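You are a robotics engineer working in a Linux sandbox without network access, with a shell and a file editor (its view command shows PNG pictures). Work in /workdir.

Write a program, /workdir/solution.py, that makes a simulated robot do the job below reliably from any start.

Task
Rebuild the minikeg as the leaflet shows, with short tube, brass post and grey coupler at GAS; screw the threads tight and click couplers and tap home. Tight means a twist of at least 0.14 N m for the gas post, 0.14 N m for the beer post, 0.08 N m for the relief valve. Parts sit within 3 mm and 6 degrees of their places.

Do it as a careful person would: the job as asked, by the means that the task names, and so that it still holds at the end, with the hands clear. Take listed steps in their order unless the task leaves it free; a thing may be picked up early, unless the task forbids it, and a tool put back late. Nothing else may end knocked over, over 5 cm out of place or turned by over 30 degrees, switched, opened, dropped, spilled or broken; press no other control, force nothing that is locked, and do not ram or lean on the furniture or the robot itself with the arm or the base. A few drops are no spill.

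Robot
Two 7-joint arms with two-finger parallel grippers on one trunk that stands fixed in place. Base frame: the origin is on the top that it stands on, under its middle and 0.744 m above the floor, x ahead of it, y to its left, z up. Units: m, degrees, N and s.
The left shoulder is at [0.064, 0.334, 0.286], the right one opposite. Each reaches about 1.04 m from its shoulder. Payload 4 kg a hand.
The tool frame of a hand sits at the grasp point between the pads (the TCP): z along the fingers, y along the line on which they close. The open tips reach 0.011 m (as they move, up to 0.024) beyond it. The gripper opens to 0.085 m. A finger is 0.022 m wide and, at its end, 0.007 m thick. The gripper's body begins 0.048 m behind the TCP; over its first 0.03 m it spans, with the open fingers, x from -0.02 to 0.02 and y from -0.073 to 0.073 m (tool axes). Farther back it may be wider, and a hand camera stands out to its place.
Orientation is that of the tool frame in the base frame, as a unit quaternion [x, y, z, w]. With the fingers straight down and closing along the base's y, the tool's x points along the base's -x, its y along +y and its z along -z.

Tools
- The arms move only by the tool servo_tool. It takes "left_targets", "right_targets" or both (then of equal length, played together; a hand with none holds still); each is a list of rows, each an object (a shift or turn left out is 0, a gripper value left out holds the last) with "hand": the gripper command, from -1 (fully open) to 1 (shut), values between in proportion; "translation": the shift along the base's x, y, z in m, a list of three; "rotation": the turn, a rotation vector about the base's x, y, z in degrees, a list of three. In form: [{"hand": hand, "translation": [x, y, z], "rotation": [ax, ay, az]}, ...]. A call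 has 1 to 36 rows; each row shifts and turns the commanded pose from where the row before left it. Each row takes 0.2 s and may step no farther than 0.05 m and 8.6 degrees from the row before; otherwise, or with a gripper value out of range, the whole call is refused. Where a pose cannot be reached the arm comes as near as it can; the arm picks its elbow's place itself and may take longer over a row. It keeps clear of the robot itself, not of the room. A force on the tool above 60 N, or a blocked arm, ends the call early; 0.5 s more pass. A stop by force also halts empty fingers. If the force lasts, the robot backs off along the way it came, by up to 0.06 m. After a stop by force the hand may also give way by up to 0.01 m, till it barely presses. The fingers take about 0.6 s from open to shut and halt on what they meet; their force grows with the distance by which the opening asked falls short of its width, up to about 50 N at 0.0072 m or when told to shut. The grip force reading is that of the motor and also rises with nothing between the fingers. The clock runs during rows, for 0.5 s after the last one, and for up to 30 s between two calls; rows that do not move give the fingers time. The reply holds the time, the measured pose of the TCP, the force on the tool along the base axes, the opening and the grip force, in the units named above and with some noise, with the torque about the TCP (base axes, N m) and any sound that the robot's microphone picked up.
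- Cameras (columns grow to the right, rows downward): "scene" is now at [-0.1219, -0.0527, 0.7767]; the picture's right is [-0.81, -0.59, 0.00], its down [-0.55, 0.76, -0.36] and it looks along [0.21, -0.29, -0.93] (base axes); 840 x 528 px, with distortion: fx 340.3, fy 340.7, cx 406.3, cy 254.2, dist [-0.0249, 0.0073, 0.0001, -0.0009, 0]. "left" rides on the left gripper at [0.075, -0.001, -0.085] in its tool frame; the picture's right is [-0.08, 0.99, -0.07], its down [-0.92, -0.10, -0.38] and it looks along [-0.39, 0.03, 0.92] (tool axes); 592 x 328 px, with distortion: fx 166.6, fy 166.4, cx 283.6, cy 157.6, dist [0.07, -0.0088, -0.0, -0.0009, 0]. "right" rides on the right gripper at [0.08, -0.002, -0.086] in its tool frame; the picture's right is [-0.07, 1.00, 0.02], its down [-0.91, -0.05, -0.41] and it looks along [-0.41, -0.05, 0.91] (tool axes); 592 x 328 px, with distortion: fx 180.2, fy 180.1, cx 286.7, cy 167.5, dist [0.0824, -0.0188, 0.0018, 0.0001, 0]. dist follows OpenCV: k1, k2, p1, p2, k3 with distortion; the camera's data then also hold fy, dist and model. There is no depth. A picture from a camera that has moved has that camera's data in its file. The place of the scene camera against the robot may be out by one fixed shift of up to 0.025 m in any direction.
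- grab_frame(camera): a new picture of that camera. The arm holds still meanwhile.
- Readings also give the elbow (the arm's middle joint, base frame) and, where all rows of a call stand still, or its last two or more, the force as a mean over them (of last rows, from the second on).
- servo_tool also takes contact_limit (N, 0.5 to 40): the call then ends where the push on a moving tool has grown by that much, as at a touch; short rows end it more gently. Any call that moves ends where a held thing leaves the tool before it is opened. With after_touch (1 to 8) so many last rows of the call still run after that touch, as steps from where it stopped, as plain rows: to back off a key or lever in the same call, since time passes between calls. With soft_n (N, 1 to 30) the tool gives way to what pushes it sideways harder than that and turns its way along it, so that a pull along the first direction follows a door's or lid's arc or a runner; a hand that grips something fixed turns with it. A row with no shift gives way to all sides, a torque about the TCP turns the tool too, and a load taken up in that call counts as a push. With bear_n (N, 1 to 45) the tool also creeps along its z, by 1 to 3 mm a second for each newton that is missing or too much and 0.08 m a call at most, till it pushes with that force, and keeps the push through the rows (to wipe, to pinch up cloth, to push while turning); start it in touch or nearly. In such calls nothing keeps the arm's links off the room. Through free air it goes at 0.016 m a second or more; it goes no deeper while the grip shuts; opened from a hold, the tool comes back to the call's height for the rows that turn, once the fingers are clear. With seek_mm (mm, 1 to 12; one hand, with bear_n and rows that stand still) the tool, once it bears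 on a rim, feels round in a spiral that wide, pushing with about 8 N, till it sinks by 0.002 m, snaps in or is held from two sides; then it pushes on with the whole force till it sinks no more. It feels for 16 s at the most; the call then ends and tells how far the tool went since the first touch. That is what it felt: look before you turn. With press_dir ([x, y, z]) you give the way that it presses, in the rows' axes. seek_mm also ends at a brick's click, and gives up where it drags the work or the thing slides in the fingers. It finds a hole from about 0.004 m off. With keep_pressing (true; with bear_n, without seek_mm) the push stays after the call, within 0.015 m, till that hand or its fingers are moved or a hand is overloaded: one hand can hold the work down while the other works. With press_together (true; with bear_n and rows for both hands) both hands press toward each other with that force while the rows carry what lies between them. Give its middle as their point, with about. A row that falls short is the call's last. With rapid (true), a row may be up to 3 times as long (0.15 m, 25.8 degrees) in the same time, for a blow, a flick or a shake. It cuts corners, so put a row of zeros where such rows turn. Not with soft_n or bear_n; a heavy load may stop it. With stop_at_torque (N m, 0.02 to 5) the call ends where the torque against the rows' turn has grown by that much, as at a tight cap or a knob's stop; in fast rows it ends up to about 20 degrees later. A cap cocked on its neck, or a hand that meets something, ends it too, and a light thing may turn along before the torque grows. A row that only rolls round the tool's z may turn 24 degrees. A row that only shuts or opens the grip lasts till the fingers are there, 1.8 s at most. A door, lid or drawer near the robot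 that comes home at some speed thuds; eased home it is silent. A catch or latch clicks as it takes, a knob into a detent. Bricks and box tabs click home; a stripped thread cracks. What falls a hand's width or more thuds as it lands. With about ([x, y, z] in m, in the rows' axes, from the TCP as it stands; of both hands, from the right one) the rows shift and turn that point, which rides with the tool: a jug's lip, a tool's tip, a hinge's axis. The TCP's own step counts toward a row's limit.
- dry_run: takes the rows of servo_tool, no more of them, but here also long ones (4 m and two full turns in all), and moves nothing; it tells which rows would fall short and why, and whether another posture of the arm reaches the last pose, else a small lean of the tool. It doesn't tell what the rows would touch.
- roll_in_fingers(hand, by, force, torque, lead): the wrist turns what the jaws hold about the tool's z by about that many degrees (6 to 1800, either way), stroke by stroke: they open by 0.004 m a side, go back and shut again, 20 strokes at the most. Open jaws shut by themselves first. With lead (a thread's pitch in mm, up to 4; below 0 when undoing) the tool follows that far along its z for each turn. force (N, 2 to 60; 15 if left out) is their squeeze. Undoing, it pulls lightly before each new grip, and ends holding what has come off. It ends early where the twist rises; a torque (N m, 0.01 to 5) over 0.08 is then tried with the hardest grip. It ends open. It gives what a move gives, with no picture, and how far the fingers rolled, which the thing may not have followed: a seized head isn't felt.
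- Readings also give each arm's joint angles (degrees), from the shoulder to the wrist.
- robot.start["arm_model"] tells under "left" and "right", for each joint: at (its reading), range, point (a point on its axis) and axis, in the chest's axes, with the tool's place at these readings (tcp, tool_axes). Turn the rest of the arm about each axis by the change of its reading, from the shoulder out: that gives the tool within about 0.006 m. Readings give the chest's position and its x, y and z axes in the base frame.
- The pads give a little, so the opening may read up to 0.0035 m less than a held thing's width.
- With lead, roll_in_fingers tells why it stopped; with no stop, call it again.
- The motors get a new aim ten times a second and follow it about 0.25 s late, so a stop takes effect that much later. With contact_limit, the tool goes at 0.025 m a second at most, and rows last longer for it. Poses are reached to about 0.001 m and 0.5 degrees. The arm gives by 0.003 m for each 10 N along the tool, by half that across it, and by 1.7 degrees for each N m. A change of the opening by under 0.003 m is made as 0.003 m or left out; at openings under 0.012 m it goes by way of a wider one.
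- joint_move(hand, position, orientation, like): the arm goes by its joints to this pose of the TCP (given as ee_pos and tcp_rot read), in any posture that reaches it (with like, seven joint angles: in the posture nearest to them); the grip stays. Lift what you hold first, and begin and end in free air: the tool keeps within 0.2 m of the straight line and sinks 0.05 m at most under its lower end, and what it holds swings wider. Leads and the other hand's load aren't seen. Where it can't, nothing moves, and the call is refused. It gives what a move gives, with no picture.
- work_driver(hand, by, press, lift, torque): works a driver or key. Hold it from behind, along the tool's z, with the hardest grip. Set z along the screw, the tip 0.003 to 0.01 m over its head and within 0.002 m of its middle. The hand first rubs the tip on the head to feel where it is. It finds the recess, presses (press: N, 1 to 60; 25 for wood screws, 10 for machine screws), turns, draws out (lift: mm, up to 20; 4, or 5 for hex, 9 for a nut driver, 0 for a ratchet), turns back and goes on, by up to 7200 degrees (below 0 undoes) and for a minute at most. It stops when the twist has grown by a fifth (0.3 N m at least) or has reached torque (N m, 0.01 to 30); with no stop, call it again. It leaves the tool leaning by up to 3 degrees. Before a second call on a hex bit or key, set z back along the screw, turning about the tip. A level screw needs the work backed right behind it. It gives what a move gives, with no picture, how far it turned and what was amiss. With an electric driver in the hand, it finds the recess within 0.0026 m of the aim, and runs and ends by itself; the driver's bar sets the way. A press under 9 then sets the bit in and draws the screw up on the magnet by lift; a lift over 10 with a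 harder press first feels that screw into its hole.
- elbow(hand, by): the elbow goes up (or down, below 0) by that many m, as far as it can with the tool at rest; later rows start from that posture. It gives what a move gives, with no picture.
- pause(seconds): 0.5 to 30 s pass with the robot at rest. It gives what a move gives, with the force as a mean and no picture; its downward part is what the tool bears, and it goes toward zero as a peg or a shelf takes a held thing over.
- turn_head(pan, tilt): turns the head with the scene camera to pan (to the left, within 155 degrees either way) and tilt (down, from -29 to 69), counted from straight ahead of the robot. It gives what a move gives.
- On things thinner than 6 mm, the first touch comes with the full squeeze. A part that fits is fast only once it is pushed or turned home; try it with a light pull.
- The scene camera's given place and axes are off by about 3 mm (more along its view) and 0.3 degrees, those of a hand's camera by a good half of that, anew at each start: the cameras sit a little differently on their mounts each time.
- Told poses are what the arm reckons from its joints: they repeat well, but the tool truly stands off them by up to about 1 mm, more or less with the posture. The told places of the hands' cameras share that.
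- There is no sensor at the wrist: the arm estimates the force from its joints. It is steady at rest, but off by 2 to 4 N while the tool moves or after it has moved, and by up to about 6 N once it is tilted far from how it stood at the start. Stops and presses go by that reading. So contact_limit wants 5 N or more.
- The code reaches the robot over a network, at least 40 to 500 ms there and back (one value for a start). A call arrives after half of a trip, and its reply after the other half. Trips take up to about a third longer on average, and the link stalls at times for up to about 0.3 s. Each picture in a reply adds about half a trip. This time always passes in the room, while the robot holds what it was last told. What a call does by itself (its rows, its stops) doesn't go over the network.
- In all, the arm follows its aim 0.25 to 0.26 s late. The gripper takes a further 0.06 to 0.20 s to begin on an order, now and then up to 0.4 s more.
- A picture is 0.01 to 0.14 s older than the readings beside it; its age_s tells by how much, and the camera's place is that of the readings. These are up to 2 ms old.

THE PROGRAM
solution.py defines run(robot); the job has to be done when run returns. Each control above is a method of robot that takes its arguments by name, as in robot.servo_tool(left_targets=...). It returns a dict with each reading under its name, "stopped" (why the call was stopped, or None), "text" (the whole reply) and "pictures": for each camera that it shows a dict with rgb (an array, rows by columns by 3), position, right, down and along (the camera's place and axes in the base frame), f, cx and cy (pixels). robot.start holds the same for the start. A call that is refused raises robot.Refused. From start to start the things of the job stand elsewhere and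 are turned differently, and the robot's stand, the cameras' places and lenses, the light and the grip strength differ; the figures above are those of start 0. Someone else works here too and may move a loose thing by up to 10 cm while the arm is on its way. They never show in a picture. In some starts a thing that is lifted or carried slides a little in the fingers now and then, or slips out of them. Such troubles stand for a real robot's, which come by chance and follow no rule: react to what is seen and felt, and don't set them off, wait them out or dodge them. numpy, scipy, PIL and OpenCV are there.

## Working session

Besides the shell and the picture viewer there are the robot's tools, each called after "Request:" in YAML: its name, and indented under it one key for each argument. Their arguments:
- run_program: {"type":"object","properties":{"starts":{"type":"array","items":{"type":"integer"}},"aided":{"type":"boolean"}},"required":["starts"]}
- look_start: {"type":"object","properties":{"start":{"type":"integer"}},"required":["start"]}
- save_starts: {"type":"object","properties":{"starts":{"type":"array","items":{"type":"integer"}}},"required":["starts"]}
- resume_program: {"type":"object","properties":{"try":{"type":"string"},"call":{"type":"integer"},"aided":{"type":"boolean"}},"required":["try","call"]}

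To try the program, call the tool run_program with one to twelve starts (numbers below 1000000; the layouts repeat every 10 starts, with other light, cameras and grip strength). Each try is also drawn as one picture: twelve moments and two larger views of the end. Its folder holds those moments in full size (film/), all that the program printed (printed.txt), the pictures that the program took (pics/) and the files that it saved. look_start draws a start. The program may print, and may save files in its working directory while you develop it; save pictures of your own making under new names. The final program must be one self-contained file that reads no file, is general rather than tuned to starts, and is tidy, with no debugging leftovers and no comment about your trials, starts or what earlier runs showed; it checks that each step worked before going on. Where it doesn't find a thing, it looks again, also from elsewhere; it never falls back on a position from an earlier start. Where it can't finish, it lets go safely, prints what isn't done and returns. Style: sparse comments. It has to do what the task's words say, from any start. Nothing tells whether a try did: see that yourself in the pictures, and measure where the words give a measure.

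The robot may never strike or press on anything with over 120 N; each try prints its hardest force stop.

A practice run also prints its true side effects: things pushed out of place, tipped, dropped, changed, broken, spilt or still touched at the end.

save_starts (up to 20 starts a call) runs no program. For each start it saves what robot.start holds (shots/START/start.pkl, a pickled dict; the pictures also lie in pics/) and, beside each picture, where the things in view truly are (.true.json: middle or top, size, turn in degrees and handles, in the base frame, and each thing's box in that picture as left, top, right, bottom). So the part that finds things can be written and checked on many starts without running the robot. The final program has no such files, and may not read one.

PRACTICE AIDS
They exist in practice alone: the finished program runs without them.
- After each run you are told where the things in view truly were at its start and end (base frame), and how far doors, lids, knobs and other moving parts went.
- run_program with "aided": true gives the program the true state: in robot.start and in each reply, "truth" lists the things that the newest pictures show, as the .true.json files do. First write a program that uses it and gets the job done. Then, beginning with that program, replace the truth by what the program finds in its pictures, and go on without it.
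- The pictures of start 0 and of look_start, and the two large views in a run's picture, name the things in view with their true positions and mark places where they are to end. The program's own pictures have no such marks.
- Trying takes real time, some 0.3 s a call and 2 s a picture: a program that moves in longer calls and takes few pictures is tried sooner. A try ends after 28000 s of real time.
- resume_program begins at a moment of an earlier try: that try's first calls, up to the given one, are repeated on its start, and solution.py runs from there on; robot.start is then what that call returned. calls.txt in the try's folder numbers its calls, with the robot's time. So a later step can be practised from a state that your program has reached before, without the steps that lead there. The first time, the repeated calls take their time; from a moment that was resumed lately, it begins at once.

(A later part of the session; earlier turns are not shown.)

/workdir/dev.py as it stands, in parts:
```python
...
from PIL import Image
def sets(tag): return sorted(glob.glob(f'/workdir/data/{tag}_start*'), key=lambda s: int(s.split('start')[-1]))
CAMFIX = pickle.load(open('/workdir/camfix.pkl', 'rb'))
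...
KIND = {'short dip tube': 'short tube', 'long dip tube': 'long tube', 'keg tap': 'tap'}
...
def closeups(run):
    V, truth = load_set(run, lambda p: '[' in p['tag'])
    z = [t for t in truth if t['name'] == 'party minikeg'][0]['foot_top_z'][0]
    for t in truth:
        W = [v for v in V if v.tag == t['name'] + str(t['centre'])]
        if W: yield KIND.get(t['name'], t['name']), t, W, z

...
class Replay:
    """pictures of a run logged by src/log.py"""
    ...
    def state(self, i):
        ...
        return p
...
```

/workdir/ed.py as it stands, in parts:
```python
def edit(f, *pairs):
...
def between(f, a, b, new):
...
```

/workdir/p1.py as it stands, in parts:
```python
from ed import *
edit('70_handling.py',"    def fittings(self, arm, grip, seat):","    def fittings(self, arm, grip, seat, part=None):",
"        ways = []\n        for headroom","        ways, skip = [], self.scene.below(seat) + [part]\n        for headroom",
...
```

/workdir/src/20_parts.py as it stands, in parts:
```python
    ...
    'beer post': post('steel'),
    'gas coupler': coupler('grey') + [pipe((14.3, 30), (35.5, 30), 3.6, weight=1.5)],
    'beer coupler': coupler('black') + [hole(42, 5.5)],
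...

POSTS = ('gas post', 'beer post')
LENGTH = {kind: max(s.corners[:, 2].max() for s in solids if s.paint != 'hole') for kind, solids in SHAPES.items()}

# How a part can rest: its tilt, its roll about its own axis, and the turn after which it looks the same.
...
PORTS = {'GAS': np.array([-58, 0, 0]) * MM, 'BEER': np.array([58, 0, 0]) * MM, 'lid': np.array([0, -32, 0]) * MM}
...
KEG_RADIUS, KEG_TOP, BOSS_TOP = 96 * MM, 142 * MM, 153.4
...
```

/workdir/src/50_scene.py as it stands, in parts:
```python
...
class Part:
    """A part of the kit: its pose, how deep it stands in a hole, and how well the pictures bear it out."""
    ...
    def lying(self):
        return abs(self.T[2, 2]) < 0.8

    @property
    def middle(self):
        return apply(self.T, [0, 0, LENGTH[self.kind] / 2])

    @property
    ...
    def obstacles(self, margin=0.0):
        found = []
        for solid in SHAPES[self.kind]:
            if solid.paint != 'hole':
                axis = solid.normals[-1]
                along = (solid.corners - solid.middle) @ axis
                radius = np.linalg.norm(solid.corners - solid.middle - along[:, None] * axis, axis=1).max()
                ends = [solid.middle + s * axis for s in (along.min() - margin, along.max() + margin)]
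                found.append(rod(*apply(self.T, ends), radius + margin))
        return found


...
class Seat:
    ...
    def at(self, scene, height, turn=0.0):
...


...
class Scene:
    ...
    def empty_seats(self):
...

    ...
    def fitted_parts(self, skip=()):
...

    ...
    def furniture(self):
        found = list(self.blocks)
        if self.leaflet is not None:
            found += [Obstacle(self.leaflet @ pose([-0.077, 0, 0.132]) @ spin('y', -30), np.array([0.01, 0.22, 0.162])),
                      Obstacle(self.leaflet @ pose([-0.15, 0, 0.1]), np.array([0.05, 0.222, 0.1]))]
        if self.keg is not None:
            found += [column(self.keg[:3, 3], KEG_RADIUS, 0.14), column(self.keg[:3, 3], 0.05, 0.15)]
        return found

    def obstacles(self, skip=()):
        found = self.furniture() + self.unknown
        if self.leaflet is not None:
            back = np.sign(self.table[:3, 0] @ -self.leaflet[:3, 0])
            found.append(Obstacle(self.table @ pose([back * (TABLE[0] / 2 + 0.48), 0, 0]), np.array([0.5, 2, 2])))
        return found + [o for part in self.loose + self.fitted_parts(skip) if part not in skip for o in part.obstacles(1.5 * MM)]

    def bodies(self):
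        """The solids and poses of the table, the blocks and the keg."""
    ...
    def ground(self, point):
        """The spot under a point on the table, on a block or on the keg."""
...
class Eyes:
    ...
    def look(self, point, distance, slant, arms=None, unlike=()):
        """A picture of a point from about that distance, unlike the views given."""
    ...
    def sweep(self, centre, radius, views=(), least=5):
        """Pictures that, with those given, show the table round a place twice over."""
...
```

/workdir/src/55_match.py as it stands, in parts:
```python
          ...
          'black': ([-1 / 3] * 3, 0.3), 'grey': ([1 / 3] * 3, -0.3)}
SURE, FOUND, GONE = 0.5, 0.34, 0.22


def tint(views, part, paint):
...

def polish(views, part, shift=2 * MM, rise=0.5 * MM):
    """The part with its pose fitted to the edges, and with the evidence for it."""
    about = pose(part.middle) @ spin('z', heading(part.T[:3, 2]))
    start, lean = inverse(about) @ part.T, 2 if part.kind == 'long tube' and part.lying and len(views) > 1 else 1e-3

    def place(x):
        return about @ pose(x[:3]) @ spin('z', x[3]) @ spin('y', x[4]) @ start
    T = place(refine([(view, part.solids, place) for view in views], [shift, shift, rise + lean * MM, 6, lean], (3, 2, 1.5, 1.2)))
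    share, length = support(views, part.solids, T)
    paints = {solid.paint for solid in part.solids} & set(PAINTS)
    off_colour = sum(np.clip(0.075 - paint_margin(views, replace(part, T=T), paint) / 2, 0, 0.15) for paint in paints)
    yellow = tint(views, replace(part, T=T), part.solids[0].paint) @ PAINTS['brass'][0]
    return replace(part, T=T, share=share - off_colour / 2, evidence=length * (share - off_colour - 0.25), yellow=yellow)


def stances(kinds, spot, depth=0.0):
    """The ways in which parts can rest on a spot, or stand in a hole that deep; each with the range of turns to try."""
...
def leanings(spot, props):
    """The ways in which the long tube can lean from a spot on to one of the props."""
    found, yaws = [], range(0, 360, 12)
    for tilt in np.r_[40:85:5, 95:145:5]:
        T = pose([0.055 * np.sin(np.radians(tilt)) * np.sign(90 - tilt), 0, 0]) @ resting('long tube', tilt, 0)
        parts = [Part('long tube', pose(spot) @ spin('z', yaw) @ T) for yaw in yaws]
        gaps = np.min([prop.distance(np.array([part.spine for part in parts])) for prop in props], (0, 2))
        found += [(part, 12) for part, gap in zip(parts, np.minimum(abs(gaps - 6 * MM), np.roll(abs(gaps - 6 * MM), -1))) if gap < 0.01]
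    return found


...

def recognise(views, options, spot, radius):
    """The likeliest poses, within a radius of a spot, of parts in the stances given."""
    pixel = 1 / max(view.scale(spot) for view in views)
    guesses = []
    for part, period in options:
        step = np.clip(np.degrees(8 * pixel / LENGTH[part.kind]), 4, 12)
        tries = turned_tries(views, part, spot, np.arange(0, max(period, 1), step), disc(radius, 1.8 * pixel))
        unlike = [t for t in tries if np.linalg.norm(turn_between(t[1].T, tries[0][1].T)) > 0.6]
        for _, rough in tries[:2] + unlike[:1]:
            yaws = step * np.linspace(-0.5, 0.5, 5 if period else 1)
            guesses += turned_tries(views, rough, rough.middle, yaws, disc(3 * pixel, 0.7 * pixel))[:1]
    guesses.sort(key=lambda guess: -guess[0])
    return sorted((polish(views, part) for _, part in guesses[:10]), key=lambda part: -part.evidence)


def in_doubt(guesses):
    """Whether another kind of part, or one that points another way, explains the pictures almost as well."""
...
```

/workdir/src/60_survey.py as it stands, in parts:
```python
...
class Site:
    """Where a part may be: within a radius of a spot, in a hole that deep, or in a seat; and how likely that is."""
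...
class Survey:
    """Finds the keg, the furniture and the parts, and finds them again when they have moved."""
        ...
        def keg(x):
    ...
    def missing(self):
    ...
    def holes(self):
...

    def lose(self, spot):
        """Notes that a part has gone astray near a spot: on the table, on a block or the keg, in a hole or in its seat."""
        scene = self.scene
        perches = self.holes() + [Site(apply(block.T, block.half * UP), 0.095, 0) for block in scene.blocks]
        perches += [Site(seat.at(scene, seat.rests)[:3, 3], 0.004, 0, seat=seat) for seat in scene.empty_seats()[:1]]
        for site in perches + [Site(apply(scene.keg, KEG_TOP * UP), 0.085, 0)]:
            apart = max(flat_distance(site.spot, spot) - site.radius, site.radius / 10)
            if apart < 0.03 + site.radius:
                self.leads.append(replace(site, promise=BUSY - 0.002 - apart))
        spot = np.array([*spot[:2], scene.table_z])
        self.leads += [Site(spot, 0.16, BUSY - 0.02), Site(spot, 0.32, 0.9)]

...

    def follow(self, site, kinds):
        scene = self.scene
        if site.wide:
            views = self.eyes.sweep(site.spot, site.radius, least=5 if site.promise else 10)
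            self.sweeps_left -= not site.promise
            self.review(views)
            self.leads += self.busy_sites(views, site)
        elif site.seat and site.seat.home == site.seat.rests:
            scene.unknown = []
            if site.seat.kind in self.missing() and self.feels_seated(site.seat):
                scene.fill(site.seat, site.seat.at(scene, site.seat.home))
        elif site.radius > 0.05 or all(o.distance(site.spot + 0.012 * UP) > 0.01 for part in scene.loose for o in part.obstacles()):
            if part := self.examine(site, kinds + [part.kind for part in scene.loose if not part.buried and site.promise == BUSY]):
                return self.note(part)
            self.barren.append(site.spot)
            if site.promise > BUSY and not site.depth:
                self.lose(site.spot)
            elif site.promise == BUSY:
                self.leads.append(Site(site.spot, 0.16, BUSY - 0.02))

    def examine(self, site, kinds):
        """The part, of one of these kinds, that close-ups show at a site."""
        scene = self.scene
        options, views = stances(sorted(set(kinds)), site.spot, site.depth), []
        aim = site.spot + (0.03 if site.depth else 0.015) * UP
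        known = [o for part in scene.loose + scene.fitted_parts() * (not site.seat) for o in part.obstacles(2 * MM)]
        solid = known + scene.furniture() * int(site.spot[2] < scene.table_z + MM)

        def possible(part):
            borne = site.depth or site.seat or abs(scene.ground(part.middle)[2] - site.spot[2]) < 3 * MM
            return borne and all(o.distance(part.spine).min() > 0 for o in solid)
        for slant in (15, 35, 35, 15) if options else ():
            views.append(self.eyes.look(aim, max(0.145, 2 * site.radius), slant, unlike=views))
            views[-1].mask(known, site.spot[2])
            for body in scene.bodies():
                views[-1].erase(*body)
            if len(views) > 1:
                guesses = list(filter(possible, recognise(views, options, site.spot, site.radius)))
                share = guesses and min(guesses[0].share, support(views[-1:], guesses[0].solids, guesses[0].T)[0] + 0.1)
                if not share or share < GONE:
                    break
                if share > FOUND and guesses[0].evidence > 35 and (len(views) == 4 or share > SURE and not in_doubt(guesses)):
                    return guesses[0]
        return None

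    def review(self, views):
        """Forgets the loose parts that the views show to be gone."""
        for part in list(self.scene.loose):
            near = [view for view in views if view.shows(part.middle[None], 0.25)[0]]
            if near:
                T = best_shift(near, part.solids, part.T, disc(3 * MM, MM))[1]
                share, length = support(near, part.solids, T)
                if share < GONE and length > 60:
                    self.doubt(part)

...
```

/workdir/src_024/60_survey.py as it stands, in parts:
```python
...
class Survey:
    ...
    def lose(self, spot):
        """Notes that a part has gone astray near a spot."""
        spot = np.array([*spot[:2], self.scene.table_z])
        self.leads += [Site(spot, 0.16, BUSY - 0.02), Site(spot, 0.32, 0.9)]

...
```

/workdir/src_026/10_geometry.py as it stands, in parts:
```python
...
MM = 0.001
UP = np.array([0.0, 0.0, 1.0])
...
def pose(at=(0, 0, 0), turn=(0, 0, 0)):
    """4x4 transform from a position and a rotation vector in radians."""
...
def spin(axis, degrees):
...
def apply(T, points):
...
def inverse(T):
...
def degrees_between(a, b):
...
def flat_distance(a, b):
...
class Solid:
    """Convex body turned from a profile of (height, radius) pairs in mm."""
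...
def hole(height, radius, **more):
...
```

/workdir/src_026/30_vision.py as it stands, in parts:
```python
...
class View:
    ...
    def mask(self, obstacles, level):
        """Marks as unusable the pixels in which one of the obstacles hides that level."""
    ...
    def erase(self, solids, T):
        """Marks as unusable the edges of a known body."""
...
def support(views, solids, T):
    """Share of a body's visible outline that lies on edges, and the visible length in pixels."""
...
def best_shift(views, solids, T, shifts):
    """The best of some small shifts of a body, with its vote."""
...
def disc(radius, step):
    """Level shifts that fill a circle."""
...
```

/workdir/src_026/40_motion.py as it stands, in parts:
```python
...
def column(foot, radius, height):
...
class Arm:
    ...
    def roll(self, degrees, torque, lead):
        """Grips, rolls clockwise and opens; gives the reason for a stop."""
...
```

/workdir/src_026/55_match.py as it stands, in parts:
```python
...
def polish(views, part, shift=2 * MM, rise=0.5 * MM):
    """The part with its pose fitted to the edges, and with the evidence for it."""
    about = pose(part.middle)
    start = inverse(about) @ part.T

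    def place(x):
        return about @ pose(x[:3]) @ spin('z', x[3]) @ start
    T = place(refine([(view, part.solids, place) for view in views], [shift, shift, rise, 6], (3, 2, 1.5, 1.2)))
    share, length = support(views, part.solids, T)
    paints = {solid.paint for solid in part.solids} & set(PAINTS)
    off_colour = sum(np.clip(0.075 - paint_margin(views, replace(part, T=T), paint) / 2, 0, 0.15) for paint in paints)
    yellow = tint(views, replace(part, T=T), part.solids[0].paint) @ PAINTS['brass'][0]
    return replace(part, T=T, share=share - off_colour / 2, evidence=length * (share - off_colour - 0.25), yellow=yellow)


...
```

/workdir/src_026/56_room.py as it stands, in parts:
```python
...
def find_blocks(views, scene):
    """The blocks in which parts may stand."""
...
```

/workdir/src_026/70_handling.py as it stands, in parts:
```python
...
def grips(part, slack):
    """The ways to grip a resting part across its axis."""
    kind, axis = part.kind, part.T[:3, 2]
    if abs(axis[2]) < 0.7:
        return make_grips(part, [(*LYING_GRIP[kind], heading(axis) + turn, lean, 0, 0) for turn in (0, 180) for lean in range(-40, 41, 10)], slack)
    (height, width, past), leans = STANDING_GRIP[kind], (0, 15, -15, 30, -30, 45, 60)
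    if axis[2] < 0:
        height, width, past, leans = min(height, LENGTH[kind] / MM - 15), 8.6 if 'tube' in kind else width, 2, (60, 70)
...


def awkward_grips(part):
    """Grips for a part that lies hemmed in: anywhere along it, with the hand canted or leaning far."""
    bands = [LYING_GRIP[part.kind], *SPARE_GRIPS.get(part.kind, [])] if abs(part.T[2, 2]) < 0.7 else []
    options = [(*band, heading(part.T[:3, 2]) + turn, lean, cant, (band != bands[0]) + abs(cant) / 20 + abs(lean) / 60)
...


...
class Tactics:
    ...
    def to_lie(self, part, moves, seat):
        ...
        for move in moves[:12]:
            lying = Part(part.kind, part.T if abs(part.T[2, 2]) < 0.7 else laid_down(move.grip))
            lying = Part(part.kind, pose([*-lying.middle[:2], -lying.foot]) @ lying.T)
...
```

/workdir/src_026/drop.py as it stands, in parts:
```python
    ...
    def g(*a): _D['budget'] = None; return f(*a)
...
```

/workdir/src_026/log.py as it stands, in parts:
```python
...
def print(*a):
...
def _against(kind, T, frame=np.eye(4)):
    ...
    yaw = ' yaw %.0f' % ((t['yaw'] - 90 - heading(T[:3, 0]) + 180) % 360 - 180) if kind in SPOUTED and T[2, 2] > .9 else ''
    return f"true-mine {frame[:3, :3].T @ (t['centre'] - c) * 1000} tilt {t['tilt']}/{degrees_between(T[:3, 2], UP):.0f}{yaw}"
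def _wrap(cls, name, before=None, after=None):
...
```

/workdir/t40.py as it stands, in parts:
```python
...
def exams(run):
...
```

View /workdir/v/a.png

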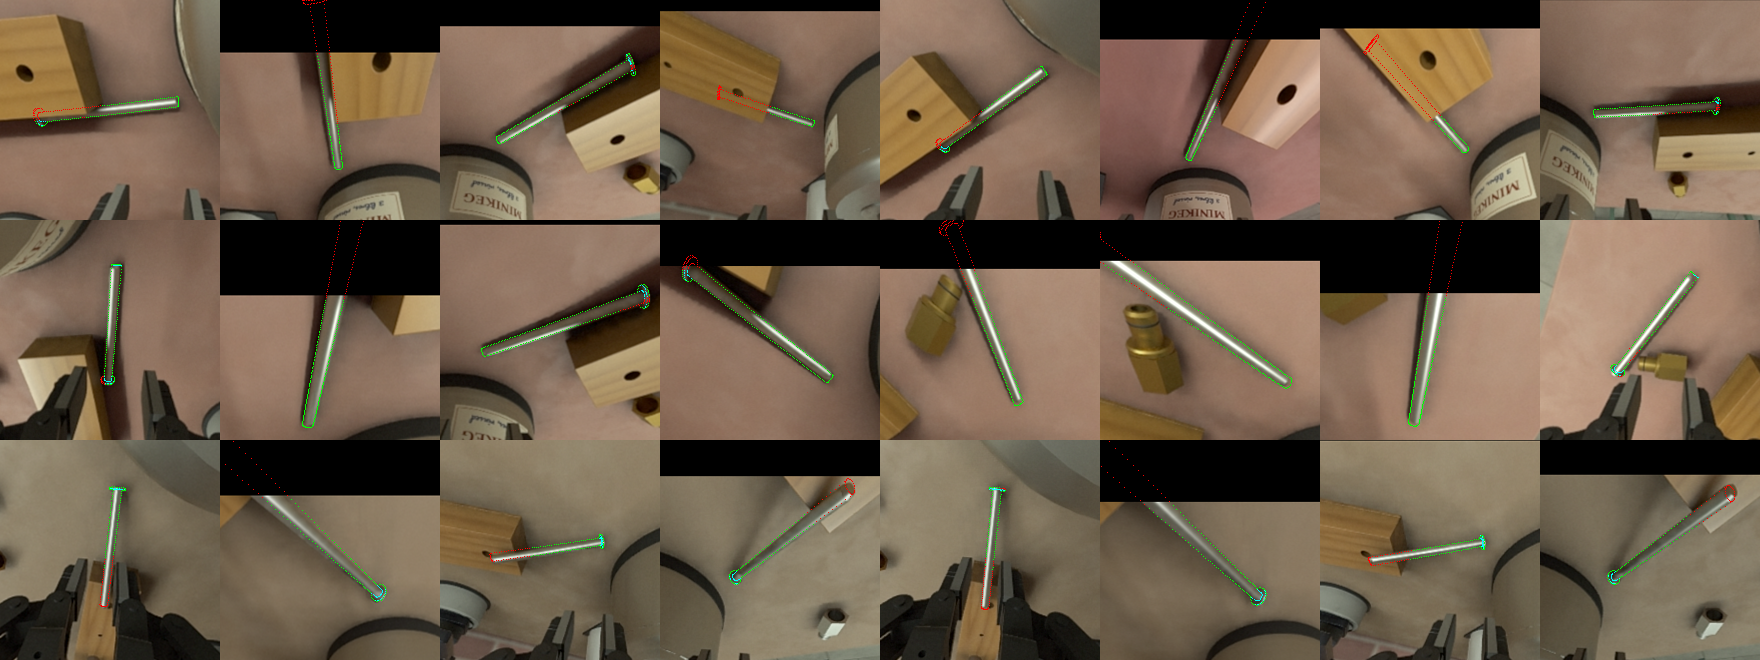

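```bash
cd /workdir && python - <<'E'
from ed import *
edit('20_parts.py',"""}

POSTS = (""","""}
TUBE_ENDS = [Solid([(125.7, 7.6), (127, 7.6)]), Solid([(0.1, 4.3), (125.7, 4.3)], weight=0), hole(0, 3.8)]

POSTS = (""")
edit('50_scene.py',"""        return abs(self.T[2, 2]) < 0.8
""","""        return abs(self.T[2, 2]) < 0.8

    @property
    def sprawls(self):
        return self.lying and self.kind == 'long tube'
""",
"""            found += [column(self.keg[:3, 3], KEG_RADIUS, 0.14), column(self.keg[:3, 3], 0.05, 0.15)]
""","""            found.append(column(self.keg[:3, 3], KEG_RADIUS, 0.14))
""",
"""        found = self.furniture() + self.unknown
""","""        found = self.furniture() + self.unknown
        if self.keg is not None:
            found += [column(apply(self.keg, place), 9 * MM, (BOSS_TOP - 0.5) * MM) for place in PORTS.values()]
""")
edit('55_match.py',"""    start, lean = inverse(about) @ part.T, 2 if part.kind == 'long tube' and part.lying and len(views) > 1 else 1e-3
""","""    start = inverse(about) @ part.T
    lean = 2 if part.sprawls and len(views) > 1 else 1e-3
""",
"def polish(views, part, shift=2 * MM, rise=0.5 * MM):","def polish(views, part, shift, rise):",
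"""    return sorted((polish(views, part) for _, part in guesses[:10]), key=lambda part: -part.evidence)
""","""    rise = 2 * MM if radius > PERCH else 0.5 * MM
    return sorted((polish(views, part, 2 * MM, rise) for _, part in guesses[:10]), key=lambda part: -part.evidence)


def by_its_ends(views, part):
    \"\"\"The long tube, slid along its line and turned end for end till its flange and its foot meet edges.\"\"\"
    shifts = (disc(2 * MM, MM)[:, None] + np.outer(np.arange(-40, 40, 0.7) * MM, part.T[:3, 2])).reshape(-1, 3)
    both_ways = part.T, part.T @ pose(LENGTH[part.kind] * UP) @ spin('x', 180)
    return replace(part, T=max((best_shift(views, TUBE_ENDS, T, shifts) for T in both_ways), key=lambda found: found[0])[1])
""",
"SURE, FOUND, GONE = 0.5, 0.34, 0.22\n","SURE, FOUND, GONE = 0.5, 0.34, 0.22\nPERCH = 0.05\n",
"def recognise(views, options, spot, radius):\n    \"\"\"The likeliest poses,","def recognise(views, options, spot, radius, possible):\n    \"\"\"The likeliest of the possible poses,",
"    guesses.sort(key=lambda guess: -guess[0])\n","    guesses = sorted((guess for guess in guesses if possible(guess[1])), key=lambda guess: -guess[0])\n",
"""    found, yaws = [], range(0, 360, 12)
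""","""    found = []
""",
"""        parts = [Part('long tube', pose(spot) @ spin('z', yaw) @ T) for yaw in yaws]
        gaps = np.min([prop.distance(np.array([part.spine for part in parts])) for prop in props], (0, 2))
        found += [(part, 12) for part, gap in zip(parts, np.minimum(abs(gaps - 6 * MM), np.roll(abs(gaps - 6 * MM), -1))) if gap < 0.01]
""","""        parts = [Part('long tube', pose(spot) @ spin('z', yaw) @ T) for yaw in range(0, 360, 12)]
        spines = np.array([part.spine for part in parts])
        propped = np.abs(np.min([prop.distance(spines) for prop in props], (0, 2)) - 6 * MM) < 0.01
        found += [(part, 12) for part, near in zip(parts, propped | np.roll(propped, -1)) if near]
""")
between('60_survey.py',"    def examine(self","    def review(self",'''    def examine(self, site, kinds):
        """The part, of one of these kinds, that close-ups show at a site."""
        scene, on_table = self.scene, site.spot[2] < self.scene.table_z + MM
        options, views = stances(sorted(set(kinds)), site.spot, site.depth), []
        aim, distance = site.spot + (0.03 if site.depth else 0.015) * UP, max(0.145, 2 * site.radius)
        known = [o for part in scene.loose + scene.fitted_parts() * (not site.seat) for o in part.obstacles(2 * MM)]
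        solid = known + scene.furniture() if on_table else known
        if on_table and 'long tube' in kinds:
            options += leanings(site.spot, solid + [arm.plate for arm in self.arms])

        def possible(part):
            borne = on_table or site.radius < PERCH or abs(scene.ground(part.middle)[2] - site.spot[2]) < 3 * MM
            return borne and all(o.distance(part.spine).min() > 0 for o in solid)
        for slant in (15, 35, 35, 15) if options else ():
            views.append(self.eyes.look(aim, distance, slant, unlike=views))
            views[-1].mask(known, site.spot[2])
            for body in scene.bodies():
                views[-1].erase(*body)
            if len(views) < 2:
                continue
            if not (guesses := recognise(views, options, site.spot, site.radius, possible)):
                break
            best = guesses[0]
            latest, length = support(views[-1:], best.solids, best.T)
            share = min(best.share, latest + 0.1 if length > 20 else SURE)
            if share < GONE:
                break
            if share > FOUND and best.evidence > 35 and (len(views) == 4 or share > SURE and not best.sprawls and not in_doubt(guesses)):
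                return by_its_ends(views, best) if best.sprawls else best
            if best.sprawls or site.radius > PERCH:
                aim, distance = best.middle + 5 * MM * UP, max(0.145, 1.5 * LENGTH[best.kind])
        return None

''')
edit('60_survey.py',"""    def lose(self, spot):
        \"\"\"Notes that a part has gone astray near a spot: on the table, on a block or the keg, in a hole or in its seat.\"\"\"
        scene = self.scene
        perches = self.holes() + [Site(apply(block.T, block.half * UP), 0.095, 0) for block in scene.blocks]
        perches += [Site(seat.at(scene, seat.rests)[:3, 3], 0.004, 0, seat=seat) for seat in scene.empty_seats()[:1]]
        for site in perches + [Site(apply(scene.keg, KEG_TOP * UP), 0.085, 0)]:
""","""    def perches(self):
        \"\"\"Where a part may be other than on the table: in a hole, on a block or the keg, or in its seat.\"\"\"
        scene = self.scene
        tops = [Site(apply(block.T, block.half * UP), 0.095, 0) for block in scene.blocks] + [Site(apply(scene.keg, KEG_TOP * UP), 0.085, 0)]
        return self.holes() + tops + [Site(seat.at(scene, seat.rests)[:3, 3], 0.004, 0, seat=seat) for seat in scene.empty_seats()[:1]]

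    def lose(self, spot):
        \"\"\"Notes that a part has gone astray near a spot.\"\"\"
        for site in self.perches():
""",
"        spot = np.array([*spot[:2], scene.table_z])\n        self.leads += [Site(spot, 0.16","        spot = np.array([*spot[:2], self.scene.table_z])\n        self.leads += [Site(spot, 0.16",
"""            self.sweeps_left -= not site.promise
""","""            if not site.promise:
                self.sweeps_left -= 1
                scene.blocks = max(find_blocks(views, scene), scene.blocks, key=len)
                self.leads += [replace(perch, promise=0.8) for perch in self.perches()]
""",
"elif site.radius > 0.05 or","elif site.radius > PERCH or")
edit('70_handling.py',"    if abs(axis[2]) < 0.7:\n","    if part.lying:\n","if abs(part.T[2, 2]) < 0.7 else []","if part.lying else []","part.T if abs(part.T[2, 2]) < 0.7 else laid_down","part.T if part.lying else laid_down")
E
sed -n 1,60p src/56_room.py | grep -n "def \|usable\|shows"
```

```text
5:def level_grid(centre, half, step):
11:def shifted(image, cells):
16:def peaks(score, apart, count):
22:def best_poses(grid, yaws, score_at, apart, count):
32:def line_maps(views, grid, within=np.inf):
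36:        seen = view.shows(grid, within)
45:def line_score(maps, step, lines, yaw):
58:def rectangle(size):
```

```bash
cd /workdir && python - <<'E'
from ed import *
between('60_survey.py',"    def follow(self","            self.review(views)",'''    def resurvey(self, site):
        """Pictures of the whole table, in which the blocks are found afresh."""
        scene, blocks = self.scene, self.scene.blocks
        self.sweeps_left -= 1
        scene.blocks, scene.unknown = [], scene.unknown + blocks
        try:
            views = self.eyes.sweep(site.spot, site.radius, least=10)
            blocks = max(find_blocks(views, scene), blocks, key=len)
        finally:
            scene.blocks = blocks
        for view in views:
            view.mask(blocks, scene.table_z)
        self.leads += [replace(perch, promise=0.8) for perch in self.perches()]
        return views

    def follow(self, site, kinds):
        scene = self.scene
        if site.wide:
            views = self.eyes.sweep(site.spot, site.radius) if site.promise else self.resurvey(site)
''')
E
sed -n 125,235p src/60_survey.py; cat t20.py
```

```text
        accounted = [*self.scene.fitted] + [arm.load for arm in self.arms if arm.load]
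        return Counter(seat.kind for seat in STEPS) - Counter(thing.kind for thing in accounted)

    def missing(self):
        return list((self.needed() - Counter(part.kind for part in self.scene.loose)).elements())

    def note(self, part):
        """Adds a loose part; of too many alike, the least certain is dropped. Of two posts, the yellower is the brass one."""
        loose = self.scene.loose
        loose.append(part)
        kinds = POSTS if part.kind in POSTS else [part.kind]
        alike = sorted((other for other in loose if other.kind in kinds), key=lambda other: (other.share < SURE, -other.evidence))
        if len(alike) > sum(self.needed()[kind] for kind in kinds):
            loose.remove(alike.pop())
        if len(alike) == len(kinds) == 2:
            for other, kind in zip(sorted(alike, key=lambda other: -other.yellow), POSTS):
                loose[loose.index(other)] = replace(other, kind=kind)

    def holes(self):
        return [Site(apply(block.T, [x, 0, block.half[2]]), 0.005, 2 if block.half[2] > 0.015 else 0.2, 2 * block.half[2] - 4 * MM)
                for block in self.scene.blocks if block.half[1] > block.half[2] for x in (-0.062, 0, 0.062)]

    def busy_sites(self, views, area):
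        """The spots in an area that look as if a part lay there, and a few that might."""
        scene = self.scene
        known = [o for part in scene.loose if part.share > SURE for o in part.obstacles(5 * MM)]
        for view in views:
            view.mask(scene.furniture() + known, scene.table_z)
        spots = busy_spots(views, scene, scene.blocks + [arm.plate for arm in self.arms] + known)
        sites = [Site(spot, 0.028, min(score, BUSY)) for score, spot in spots if flat_distance(spot, area.spot) < area.radius + 0.04
                 and not (area.promise and any(np.linalg.norm(spot - other) < 0.02 for other in self.barren))]
        return sites[:min(sum(site.promise == BUSY for site in sites), len(self.missing())) + 3]

    def perches(self):
        """Where a part may be other than on the table: in a hole, on a block or the keg, or in its seat."""
        scene = self.scene
        tops = [Site(apply(block.T, block.half * UP), 0.095, 0) for block in scene.blocks] + [Site(apply(scene.keg, KEG_TOP * UP), 0.085, 0)]
        return self.holes() + tops + [Site(seat.at(scene, seat.rests)[:3, 3], 0.004, 0, seat=seat) for seat in scene.empty_seats()[:1]]

    def lose(self, spot):
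        """Notes that a part has gone astray near a spot."""
        for site in self.perches():
            apart = max(flat_distance(site.spot, spot) - site.radius, site.radius / 10)
            if apart < 0.03 + site.radius:
                self.leads.append(replace(site, promise=BUSY - 0.002 - apart))
        spot = np.array([*spot[:2], self.scene.table_z])
        self.leads += [Site(spot, 0.16, BUSY - 0.02), Site(spot, 0.32, 0.9)]

    def search(self):
        """Follows the leads, the likeliest first and the whole table last, till all parts are accounted for."""
        scene = self.scene
        site = Site(scene.table[:3, 3], 0.8, 0)
        self.leads += [site] * (self.sweeps_left > 0)
        sought = self.missing()
        try:
            while self.leads:
                unsure = [part.kind for part in scene.loose if part.share < SURE and part.kind in sought]
                site = max(self.leads, key=lambda lead: lead.promise - 0.01 * flat_distance(lead.spot, site.spot))
                if not (kinds := self.missing() + unsure * int(site.promise > 0.95)):
                    break
                scene.unknown = [lead.obstacle(kinds) for lead in self.leads if lead.promise or len(self.leads) == 1]
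                self.leads.remove(site)
                with suppress(Trouble):
                    self.follow(site, kinds)
        finally:
            self.leads, self.barren, scene.unknown = [], [], []

    def resurvey(self, site):
        """Pictures of the whole table, in which the blocks are found afresh."""
        scene, blocks = self.scene, self.scene.blocks
        self.sweeps_left -= 1
        scene.blocks, scene.unknown = [], scene.unknown + blocks
        try:
            views = self.eyes.sweep(site.spot, site.radius, least=10)
            blocks = max(find_blocks(views, scene), blocks, key=len)
        finally:
            scene.blocks = blocks
        for view in views:
            view.mask(blocks, scene.table_z)
        self.leads += [replace(perch, promise=0.8) for perch in self.perches()]
        return views

    def follow(self, site, kinds):
        scene = self.scene
        if site.wide:
            views = self.eyes.sweep(site.spot, site.radius) if site.promise else self.resurvey(site)
            self.review(views)
            self.leads += self.busy_sites(views, site)
        elif site.seat and site.seat.home == site.seat.rests:
            scene.unknown = []
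            if site.seat.kind in self.missing() and self.feels_seated(site.seat):
                scene.fill(site.seat, site.seat.at(scene, site.seat.home))
        elif site.radius > PERCH or all(o.distance(site.spot + 0.012 * UP) > 0.01 for part in scene.loose for o in part.obstacles()):
            if part := self.examine(site, kinds + [part.kind for part in scene.loose if not part.buried and site.promise == BUSY]):
                return self.note(part)
            self.barren.append(site.spot)
            if site.promise > BUSY and not site.depth:
                self.lose(site.spot)
            elif site.promise == BUSY:
                self.leads.append(Site(site.spot, 0.16, BUSY - 0.02))

    def examine(self, site, kinds):
        """The part, of one of these kinds, that close-ups show at a site."""
        scene, on_table = self.scene, site.spot[2] < self.scene.table_z + MM
        options, views = stances(sorted(set(kinds)), site.spot, site.depth), []
        aim, distance = site.spot + (0.03 if site.depth else 0.015) * UP, max(0.145, 2 * site.radius)
        known = [o for part in scene.loose + scene.fitted_parts() * (not site.seat) for o in part.obstacles(2 * MM)]
        solid = known + scene.furniture() if on_table else known
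        if on_table and 'long tube' in kinds:
            options += leanings(site.spot, solid + [arm.plate for arm in self.arms])

from dev import *
import time
def one(eyes, part, seat):
    sc = eyes.scene; T = Tactics(eyes.planner); line = seat.kind.replace(' ', '')[:6] + ':'
    try:
        for i in range(7):
            m = T.choose(part, seat)
            if not m:
                w, sh = T.shove(part); line += f' S{w.arm.name[0]}{np.linalg.norm(sh)*100:.0f}'; part.T = pose(sh) @ part.T; continue
            arm = m.way.arm; eyes.link.readings[arm.name + '_gripper_width'] = m.grip.opening
            line += f' {arm.name[0]}{m.grip.slant:.0f}' + '!' * bool(m.grip.opening - m.grip.width < .01) + ''
            eyes.go([m.way]); sc.loose.remove(part); arm.load = m.grip; eyes.link.readings[arm.name + '_gripper_width'] = m.grip.width; line += '^'
            if m.places is None:
                w = eyes.go(T.fittings(arm, m.grip, seat)); arm.load = None
                if seat.kind in TWISTS: line += f'/{T.stroke(arm, w.posture, m.grip.opening, seat)}'
                if seat.kind == 'tap' and m.grip.slant > 1:
                    part = Part('tap', pose(seat.at(sc, seat.home)[:3, 3]) @ spin('z', heading((w.goal @ m.grip.T)[:3, 0])), SINKS['tap'])
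                    q, ok = arm.solve(raised(w.goal, HOVER)[None], w.hover[None]); arm.swing(q[0]); sc.loose.append(part); continue
                break
            w = eyes.go(T.setdowns(arm, m.grip, m.places)); arm.load = None; part = Part(part.kind, m.places[w.index]); sc.loose.append(part)
        else: line += ' LOOP'
    except Trouble as e:
        line += ' ' + str(e).upper()
    for a in eyes.arms: a.load = None
    if part in sc.loose: sc.loose.remove(part)
    return line
def plan(r, eyes):
    sc = eyes.scene; log = []
    for seat in STEPS:
        log.append(one(eyes, [p for p in sc.loose if p.kind == seat.kind][0], seat)); sc.fitted[seat] = inverse(sc.keg) @ seat.at(sc, seat.home)
        if seat.kind in SPOUTED:
            holds = [from_above(SPOUT, side) @ spin('y', lean) @ pose((5 * MM - tip_reach(SPOUT_WIDTH)) * UP) for side in (0, 180) for lean in (0, 15, -15, 30, -30)]
            ways = eyes.handiest(seat.at(sc, seat.home) @ holds, 0.04, 0.06); log[-1] += ' P' + ','.join(f'{w.arm.name[0]}{w.index}' for w in ways[:3])
    return log
if __name__ == '__main__':
    for run in sets('016')[int(sys.argv[1])::2]:
        r, eyes = staged(run); t0 = time.time()
        print(run[-2:], ' | '.join(plan(r, eyes)).replace('^', ''), round(r.t), round(time.time() - t0))
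```

```bash
cd /workdir && cat > t43.py <<'E'
from t40 import *
import dev
# regression: the logged examine calls, through the present Survey.examine
class More(Exception): pass
LAST={}
_rec=dev.recognise
def rec(*a):
    G=_rec(*a); LAST['g']=G[0] if G else None; return G
dev.recognise=rec
def desc(g,truth):
    if g is None: return 'None'
    ts=[t for t in truth if KIND.get(t['name'],t['name'])==g.kind]
    c=apply(g.T,[{'gas coupler':0.0095,'tap':0.02}.get(g.kind,0),0,LENGTH[g.kind]/2]); t=min(ts,key=lambda t:np.linalg.norm(t['centre']-c),default=None)
    e=np.linalg.norm(t['centre']-c)*1000 if t else 999
    return f"{g.kind} {g.share:.2f} {g.evidence:.0f} err {e:.0f} tilt {t and t['tilt']}/{degrees_between(g.T[:3,2],UP):.0f}"+' FALSE'*int(e>6)
for name in sys.argv[1:]:
    name,*lim=name.split(':'); run='/workdir/data/'+name; R=Replay(run); E=exams(run); sv=Survey(R.eyes)
    for e,n in zip(E,E[1:]+[(9999,)]):
        first,spot,depth,promise,old=e
        if lim and not int(lim[0])<=first<=int(lim[1]): continue
        idx=[i for i in range(first,min(first+4,n[0],len(R.pics))) if R.pics[i]['tag'].endswith('examine')]
        if len(idx)<2 or depth: continue
        R.state(idx[0]); sc=R.scene; h=spot[2]-sc.table_z
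        if h>.145: continue
        radius=.02 if promise==2 else .028 if h<.002 else .085 if h>.1 else .095
        if h<.002: spot[2]=sc.table_z
        kinds=sv.missing()+[p.kind for p in sc.loose if not p.buried and promise==1.15]
        it=iter(idx)
        def look(point,*a,**k):
            i=next(it,None)
            if i is None: raise More()
            return R.view(i,point[2])
        R.eyes.look=look; LAST['g']=None; truth=sum((R.pics[i]['truth'] or [] for i in idx[-2:]),[]); t0=time.time()
        try: g=sv.examine(Site(spot,radius,promise),kinds); new=desc(g,truth) if g else 'None ('+desc(LAST['g'],truth)+')'
        except More: new='more ('+desc(LAST['g'],truth)+')'
        near=[t['name'] for t in truth if flat_distance(t['centre'],spot)<radius+.005 and abs(t['foot_top_z'][0]-spot[2])<.01 and KIND.get(t['name'],t['name']) in kinds]
        old=re.sub(r'\[.*?\]','',old[11:]).replace('true-mine','')
        print(name[-2:],first,len(idx),f'h{h*1000:.0f}',set(near) or '','|',' '.join(old.split()),'|',new,f'{time.time()-t0:.0f}s',flush=True)
E
(timeout 570 python t43.py 020_start43 026_start73:0:130 026_start70:60:220 > o0.txt 2>&1 & timeout 570 python t43.py 026_start76:75:95 026_start73:195:260 026_start72:70:120 026_start79:100:140 > o1.txt 2>&1; wait); cat o0.txt o1.txt | cut -c1-190
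```

```text
43 34 2 h-0  | None | None (None) 12s
43 36 2 h-0 {'beer coupler'} | beer coupler tilt 94 share 0.64 ev 174 tilt 94/94 | beer coupler 0.64 174 err 2 tilt 94/94 6s
43 38 2 h-0 {'beer post'} | beer post tilt 90 share 0.50 ev 163 tilt 90/90 | more (beer post 0.48 148 err 2 tilt 90/90) 14s
43 40 2 h-0  | 50 n=164 pic=42 0.000 promise 1.15 | more (gas coupler 0.53 22 err 244 tilt 93/93 FALSE) 2s
43 42 2 h-0 {'gas post'} | gas post tilt 90 share 0.74 ev 251 tilt 90/90 | gas post 0.74 251 err 3 tilt 90/90 10s
43 44 2 h-0  | gas coupler tilt 94 share 0.65 ev 299 tilt 93/94 | gas coupler 0.65 298 err 2 tilt 93/93 10s
43 46 2 h-0 {'short dip tube'} | short tube tilt 0 share 0.66 ev 106 tilt 0/0 | short tube 0.66 106 err 2 tilt 0/0 4s
43 48 4 h-0 {'poppet'} | None | poppet 0.54 66 err 2 tilt 90/90 11s
43 52 2 h-0 {'relief valve'} | relief valve tilt 90 share 0.63 ev 121 tilt 90/90 | relief valve 0.62 116 err 2 tilt 90/90 10s
43 54 2 h-0  | t=516 n=221 pic=59 0.16 | more (short tube 0.39 24 err 416 tilt 0/85 FALSE) 3s
43 59 2 h-0 {'poppet'} | poppet tilt 90 share 0.41 ev 40 tilt 90/90 | more (poppet 0.52 58 err 2 tilt 90/90) 10s
43 63 2 h-0 {'relief valve'} | relief valve tilt 90 share 0.59 ev 125 tilt 90/90 | relief valve 0.60 125 err 1 tilt 90/90 2s
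43 67 2 h-0 {'relief valve'} | relief valve tilt 90 share 0.62 ev 137 tilt 90/90 | relief valve 0.62 137 err 2 tilt 90/90 1s
43 71 2 h-0 {'relief valve'} | relief valve tilt 90 share 0.61 ev 137 tilt 90/90 | relief valve 0.61 137 err 2 tilt 90/90 2s
43 75 2 h-0 {'relief valve'} | relief valve tilt 90 share 0.60 ev 133 tilt 90/90 | relief valve 0.60 133 err 2 tilt 90/90 1s
43 79 2 h-0 {'relief valve'} | relief valve tilt 90 share 0.62 ev 141 tilt 90/90 | relief valve 0.62 141 err 2 tilt 90/90 2s
73 34 2 h-0 {'beer coupler'} | beer coupler tilt 94 share 0.62 ev 122 tilt 94/94 | beer coupler 0.62 122 err 1 tilt 94/94 3s
73 36 3 h-0 {'beer post'} | beer post tilt 90 share 0.50 ev 212 tilt 90/90 | beer post 0.50 211 err 1 tilt 90/90 24s
73 39 2 h-0  | 62 n=155 pic=41 0.000 promise 1.15 | more (gas coupler 0.51 18 err 246 tilt 93/93 FALSE) 4s
73 41 4 h-0 {'gas post'} | gas post tilt 90 share 0.56 ev 267 tilt 90/90 | gas post 0.56 267 err 1 tilt 90/90 24s
73 45 2 h-0  | gas coupler tilt 94 share 0.68 ev 300 tilt 93/94 | gas coupler 0.68 301 err 2 tilt 93/94 14s
73 47 2 h-0 {'short dip tube'} | short tube tilt 0 share 0.67 ev 98 tilt 0/0 | short tube 0.67 98 err 2 tilt 0/0 5s
73 49 4 h-0 {'poppet'} | None | poppet 0.52 69 err 1 tilt 90/90 15s
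73 53 2 h-0 {'relief valve'} | relief valve tilt 90 share 0.67 ev 138 tilt 90/90 | relief valve 0.67 138 err 1 tilt 90/90 14s
73 58 3 h-0  | None | more (poppet 0.35 14 err 228 tilt 90/90 FALSE) 2s
73 61 3 h-0  | 14 n=238 pic=64 0.000 promise 0.92 | more (poppet 0.44 33 err 438 tilt 0/90 FALSE) 3s
73 64 2 h-0  | None | None (poppet 0.12 -12 err 86 tilt 0/0 FALSE) 2s
73 66 2 h-0  | None | None (None) 1s
73 68 2 h-0  | None | None (None) 1s
73 70 2 h-0  | None | None (None) 1s
73 102 4 h-0 {'poppet'} | poppet tilt 90 share 0.35 ev 58 tilt 90/90 | poppet 0.53 70 err 1 tilt 90/90 15s
73 107 3 h-0  | None | None (None) 0s
73 110 2 h-0  | None | None (None) 0s
73 112 2 h-0  | None | None (relief valve -0.08 -62 err 74 tilt 90/0 FALSE) 1s
73 114 2 h-0 {'relief valve'} | relief valve tilt 90 share 0.64 ev 124 tilt 90/90 | relief valve 0.64 124 err 1 tilt 90/90 1s
73 118 2 h-0 {'relief valve'} | relief valve tilt 90 share 0.64 ev 127 tilt 90/90 | relief valve 0.64 128 err 1 tilt 90/90 1s
73 126 2 h-0  | None | None (relief valve 0.08 -81 err 20 tilt 179/90 FALSE) 1s
70 65 4 h-0 {'short dip tube'} | short tube tilt 85 share 0.44 ev 106 tilt 86/85 | short tube 0.59 101 err 2 tilt 86/85 9s
70 69 4 h142  | None | None (None) 0s
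70 93 3 h142 {'poppet'} | None | poppet 0.67 59 err 1 tilt 1/0 5s
70 107 2 h-0  | None | None (poppet 0.20 -4 err 317 tilt 0/0 FALSE) 1s
70 109 4 h-0  | None | None (poppet 0.38 33 err 217 tilt 0/90 FALSE) 2s
70 113 3 h-0  | None | more (poppet 0.36 8 err 273 tilt 90/90 FALSE) 1s
70 116 2 h-0  | None | None (None) 1s
70 143 3 h-0  | None | more (poppet 0.25 0 err 691 tilt 90/90 FALSE) 2s
70 146 3 h-0  | None | None (poppet 0.28 8 err 778 tilt 0/90 FALSE) 5s
70 149 2 h-0  | poppet from z212 went 27 to tilt 90 err inf pics 91+60 dt 469 | more (poppet 0.24 -1 err 325 tilt 0/90 FALSE) 1s
70 161 2 h-0 {'gas post'} | gas post tilt 0 share 0.71 ev 279 tilt 0/0 | gas post 0.72 280 err 0 tilt 0/0 9s
70 170 2 h-0 {'beer post'} | beer post tilt 90 share 0.67 ev 303 tilt 90/90 | beer post 0.67 303 err 1 tilt 90/90 3s
70 178 2 h-0 {'beer post'} | beer post tilt 90 share 0.70 ev 262 tilt 90/90 | beer post 0.70 262 err 1 tilt 90/90 7s
70 182 2 h-0 {'beer post'} | beer post tilt 0 share 0.60 ev 229 tilt 0/0 | beer post 0.60 229 err 1 tilt 0/0 4s
70 191 2 h-0 {'gas coupler'} | gas coupler tilt 0 share 0.71 ev 370 tilt 0/0 yaw 179 | gas coupler 0.71 368 err 1 tilt 0/0 4s
70 201 2 h-0 {'beer coupler'} | beer coupler tilt 94 share 0.68 ev 279 tilt 94/94 | beer coupler 0.68 278 err 1 tilt 94/94 1s
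70 205 2 h-0 {'beer coupler'} | beer coupler tilt 0 share 0.68 ev 273 tilt 0/0 | beer coupler 0.67 267 err 1 tilt 0/0 2s
70 214 2 h142 {'poppet'} | None | poppet 0.63 69 err 2 tilt 90/90 18s
70 219 2 h-0 {'keg tap'} | tap tilt 90 share 0.64 ev 230 tilt 90/90 | tap 0.64 230 err 2 tilt 90/90 4s
76 75 2 h39  | None | None (None) 7s
76 80 4 h-0  | long tube tilt 88 share 0.42 ev 109 tilt 89/88 | long tube 0.74 313 err 1 tilt 89/88 60s
76 84 2 h-0  | None | more (long tube 0.49 27 err 14 tilt 89/100 FALSE) 13s
76 89 2 h142  | None | None (None) 0s
73 200 4 h-0 {'poppet'} | poppet tilt 90 share 0.35 ev 40 tilt 98/90 | poppet 0.56 85 err 1 tilt 98/90 11s
73 204 4 h142  | None | None (relief valve 0.22 -28 err 724 tilt 175/90 FALSE) 3s
73 208 2 h40  | None | None (relief valve 0.08 -77 err 466 tilt 175/90 FALSE) 4s
73 220 2 h142 {'poppet'} | poppet tilt 90 share 0.55 ev 62 tilt 90/90 | poppet 0.60 62 err 2 tilt 90/90 6s
73 234 4 h142 {'poppet'} | poppet tilt 90 share 0.42 ev 49 tilt 90/90 | poppet 0.58 42 err 2 tilt 90/90 1s
73 240 4 h142 {'poppet'} | poppet tilt 90 share 0.43 ev 55 tilt 90/90 | poppet 0.48 62 err 3 tilt 90/90 4s
73 246 4 h142 {'poppet'} | None | poppet 0.59 43 err 2 tilt 90/90 2s
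73 250 4 h142 {'poppet'} | poppet tilt 90 share 0.45 ev 56 tilt 90/90 | poppet 0.58 43 err 5 tilt 90/90 6s
72 78 4 h39  | None | None (poppet 0.30 9 err 106 tilt 90/90 FALSE) 12s
72 85 4 h0 {'poppet'} | poppet tilt 90 share 0.40 ev 77 tilt 90/90 | poppet 0.56 67 err 2 tilt 90/90 11s
72 89 3 h0  | None | None (None) 0s
72 102 2 h39  | None | None (poppet 0.22 -10 err 94 tilt 90/0 FALSE) 3s
72 107 2 h0 {'poppet'} | poppet tilt 90 share 0.52 ev 51 tilt 90/90 | poppet 0.52 48 err 1 tilt 90/90 3s
72 114 4 h0 {'poppet'} | poppet tilt 90 share 0.45 ev 109 tilt 90/90 | poppet 0.50 93 err 2 tilt 90/90 2s
79 103 2 h-0  | 67 n=358 pic=105 0.000 promise 1.12 | more (poppet 0.35 14 err 546 tilt 0/90 FALSE) 4s
79 105 2 h-0  | None | None (relief valve 0.05 -44 err 1245 tilt 90/180 FALSE) 1s
79 107 2 h-0  | None | None (relief valve 0.10 -33 err 1304 tilt 90/180 FALSE) 1s
79 109 2 h-0  | None | more (relief valve 0.44 1 err 954 tilt 90/90 FALSE) 2s
79 118 2 h-0 {'short dip tube'} | short tube tilt 0 share 0.65 ev 97 tilt 0/0 | short tube 0.65 97 err 1 tilt 0/0 7s
79 130 4 h40  | None | None (long tube 0.28 24 err 49 tilt 111/87 FALSE) 64s
79 138 4 h-0 {'long dip tube'} | None | long tube 0.63 132 err 9 tilt 111/121 FALSE 54s
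```

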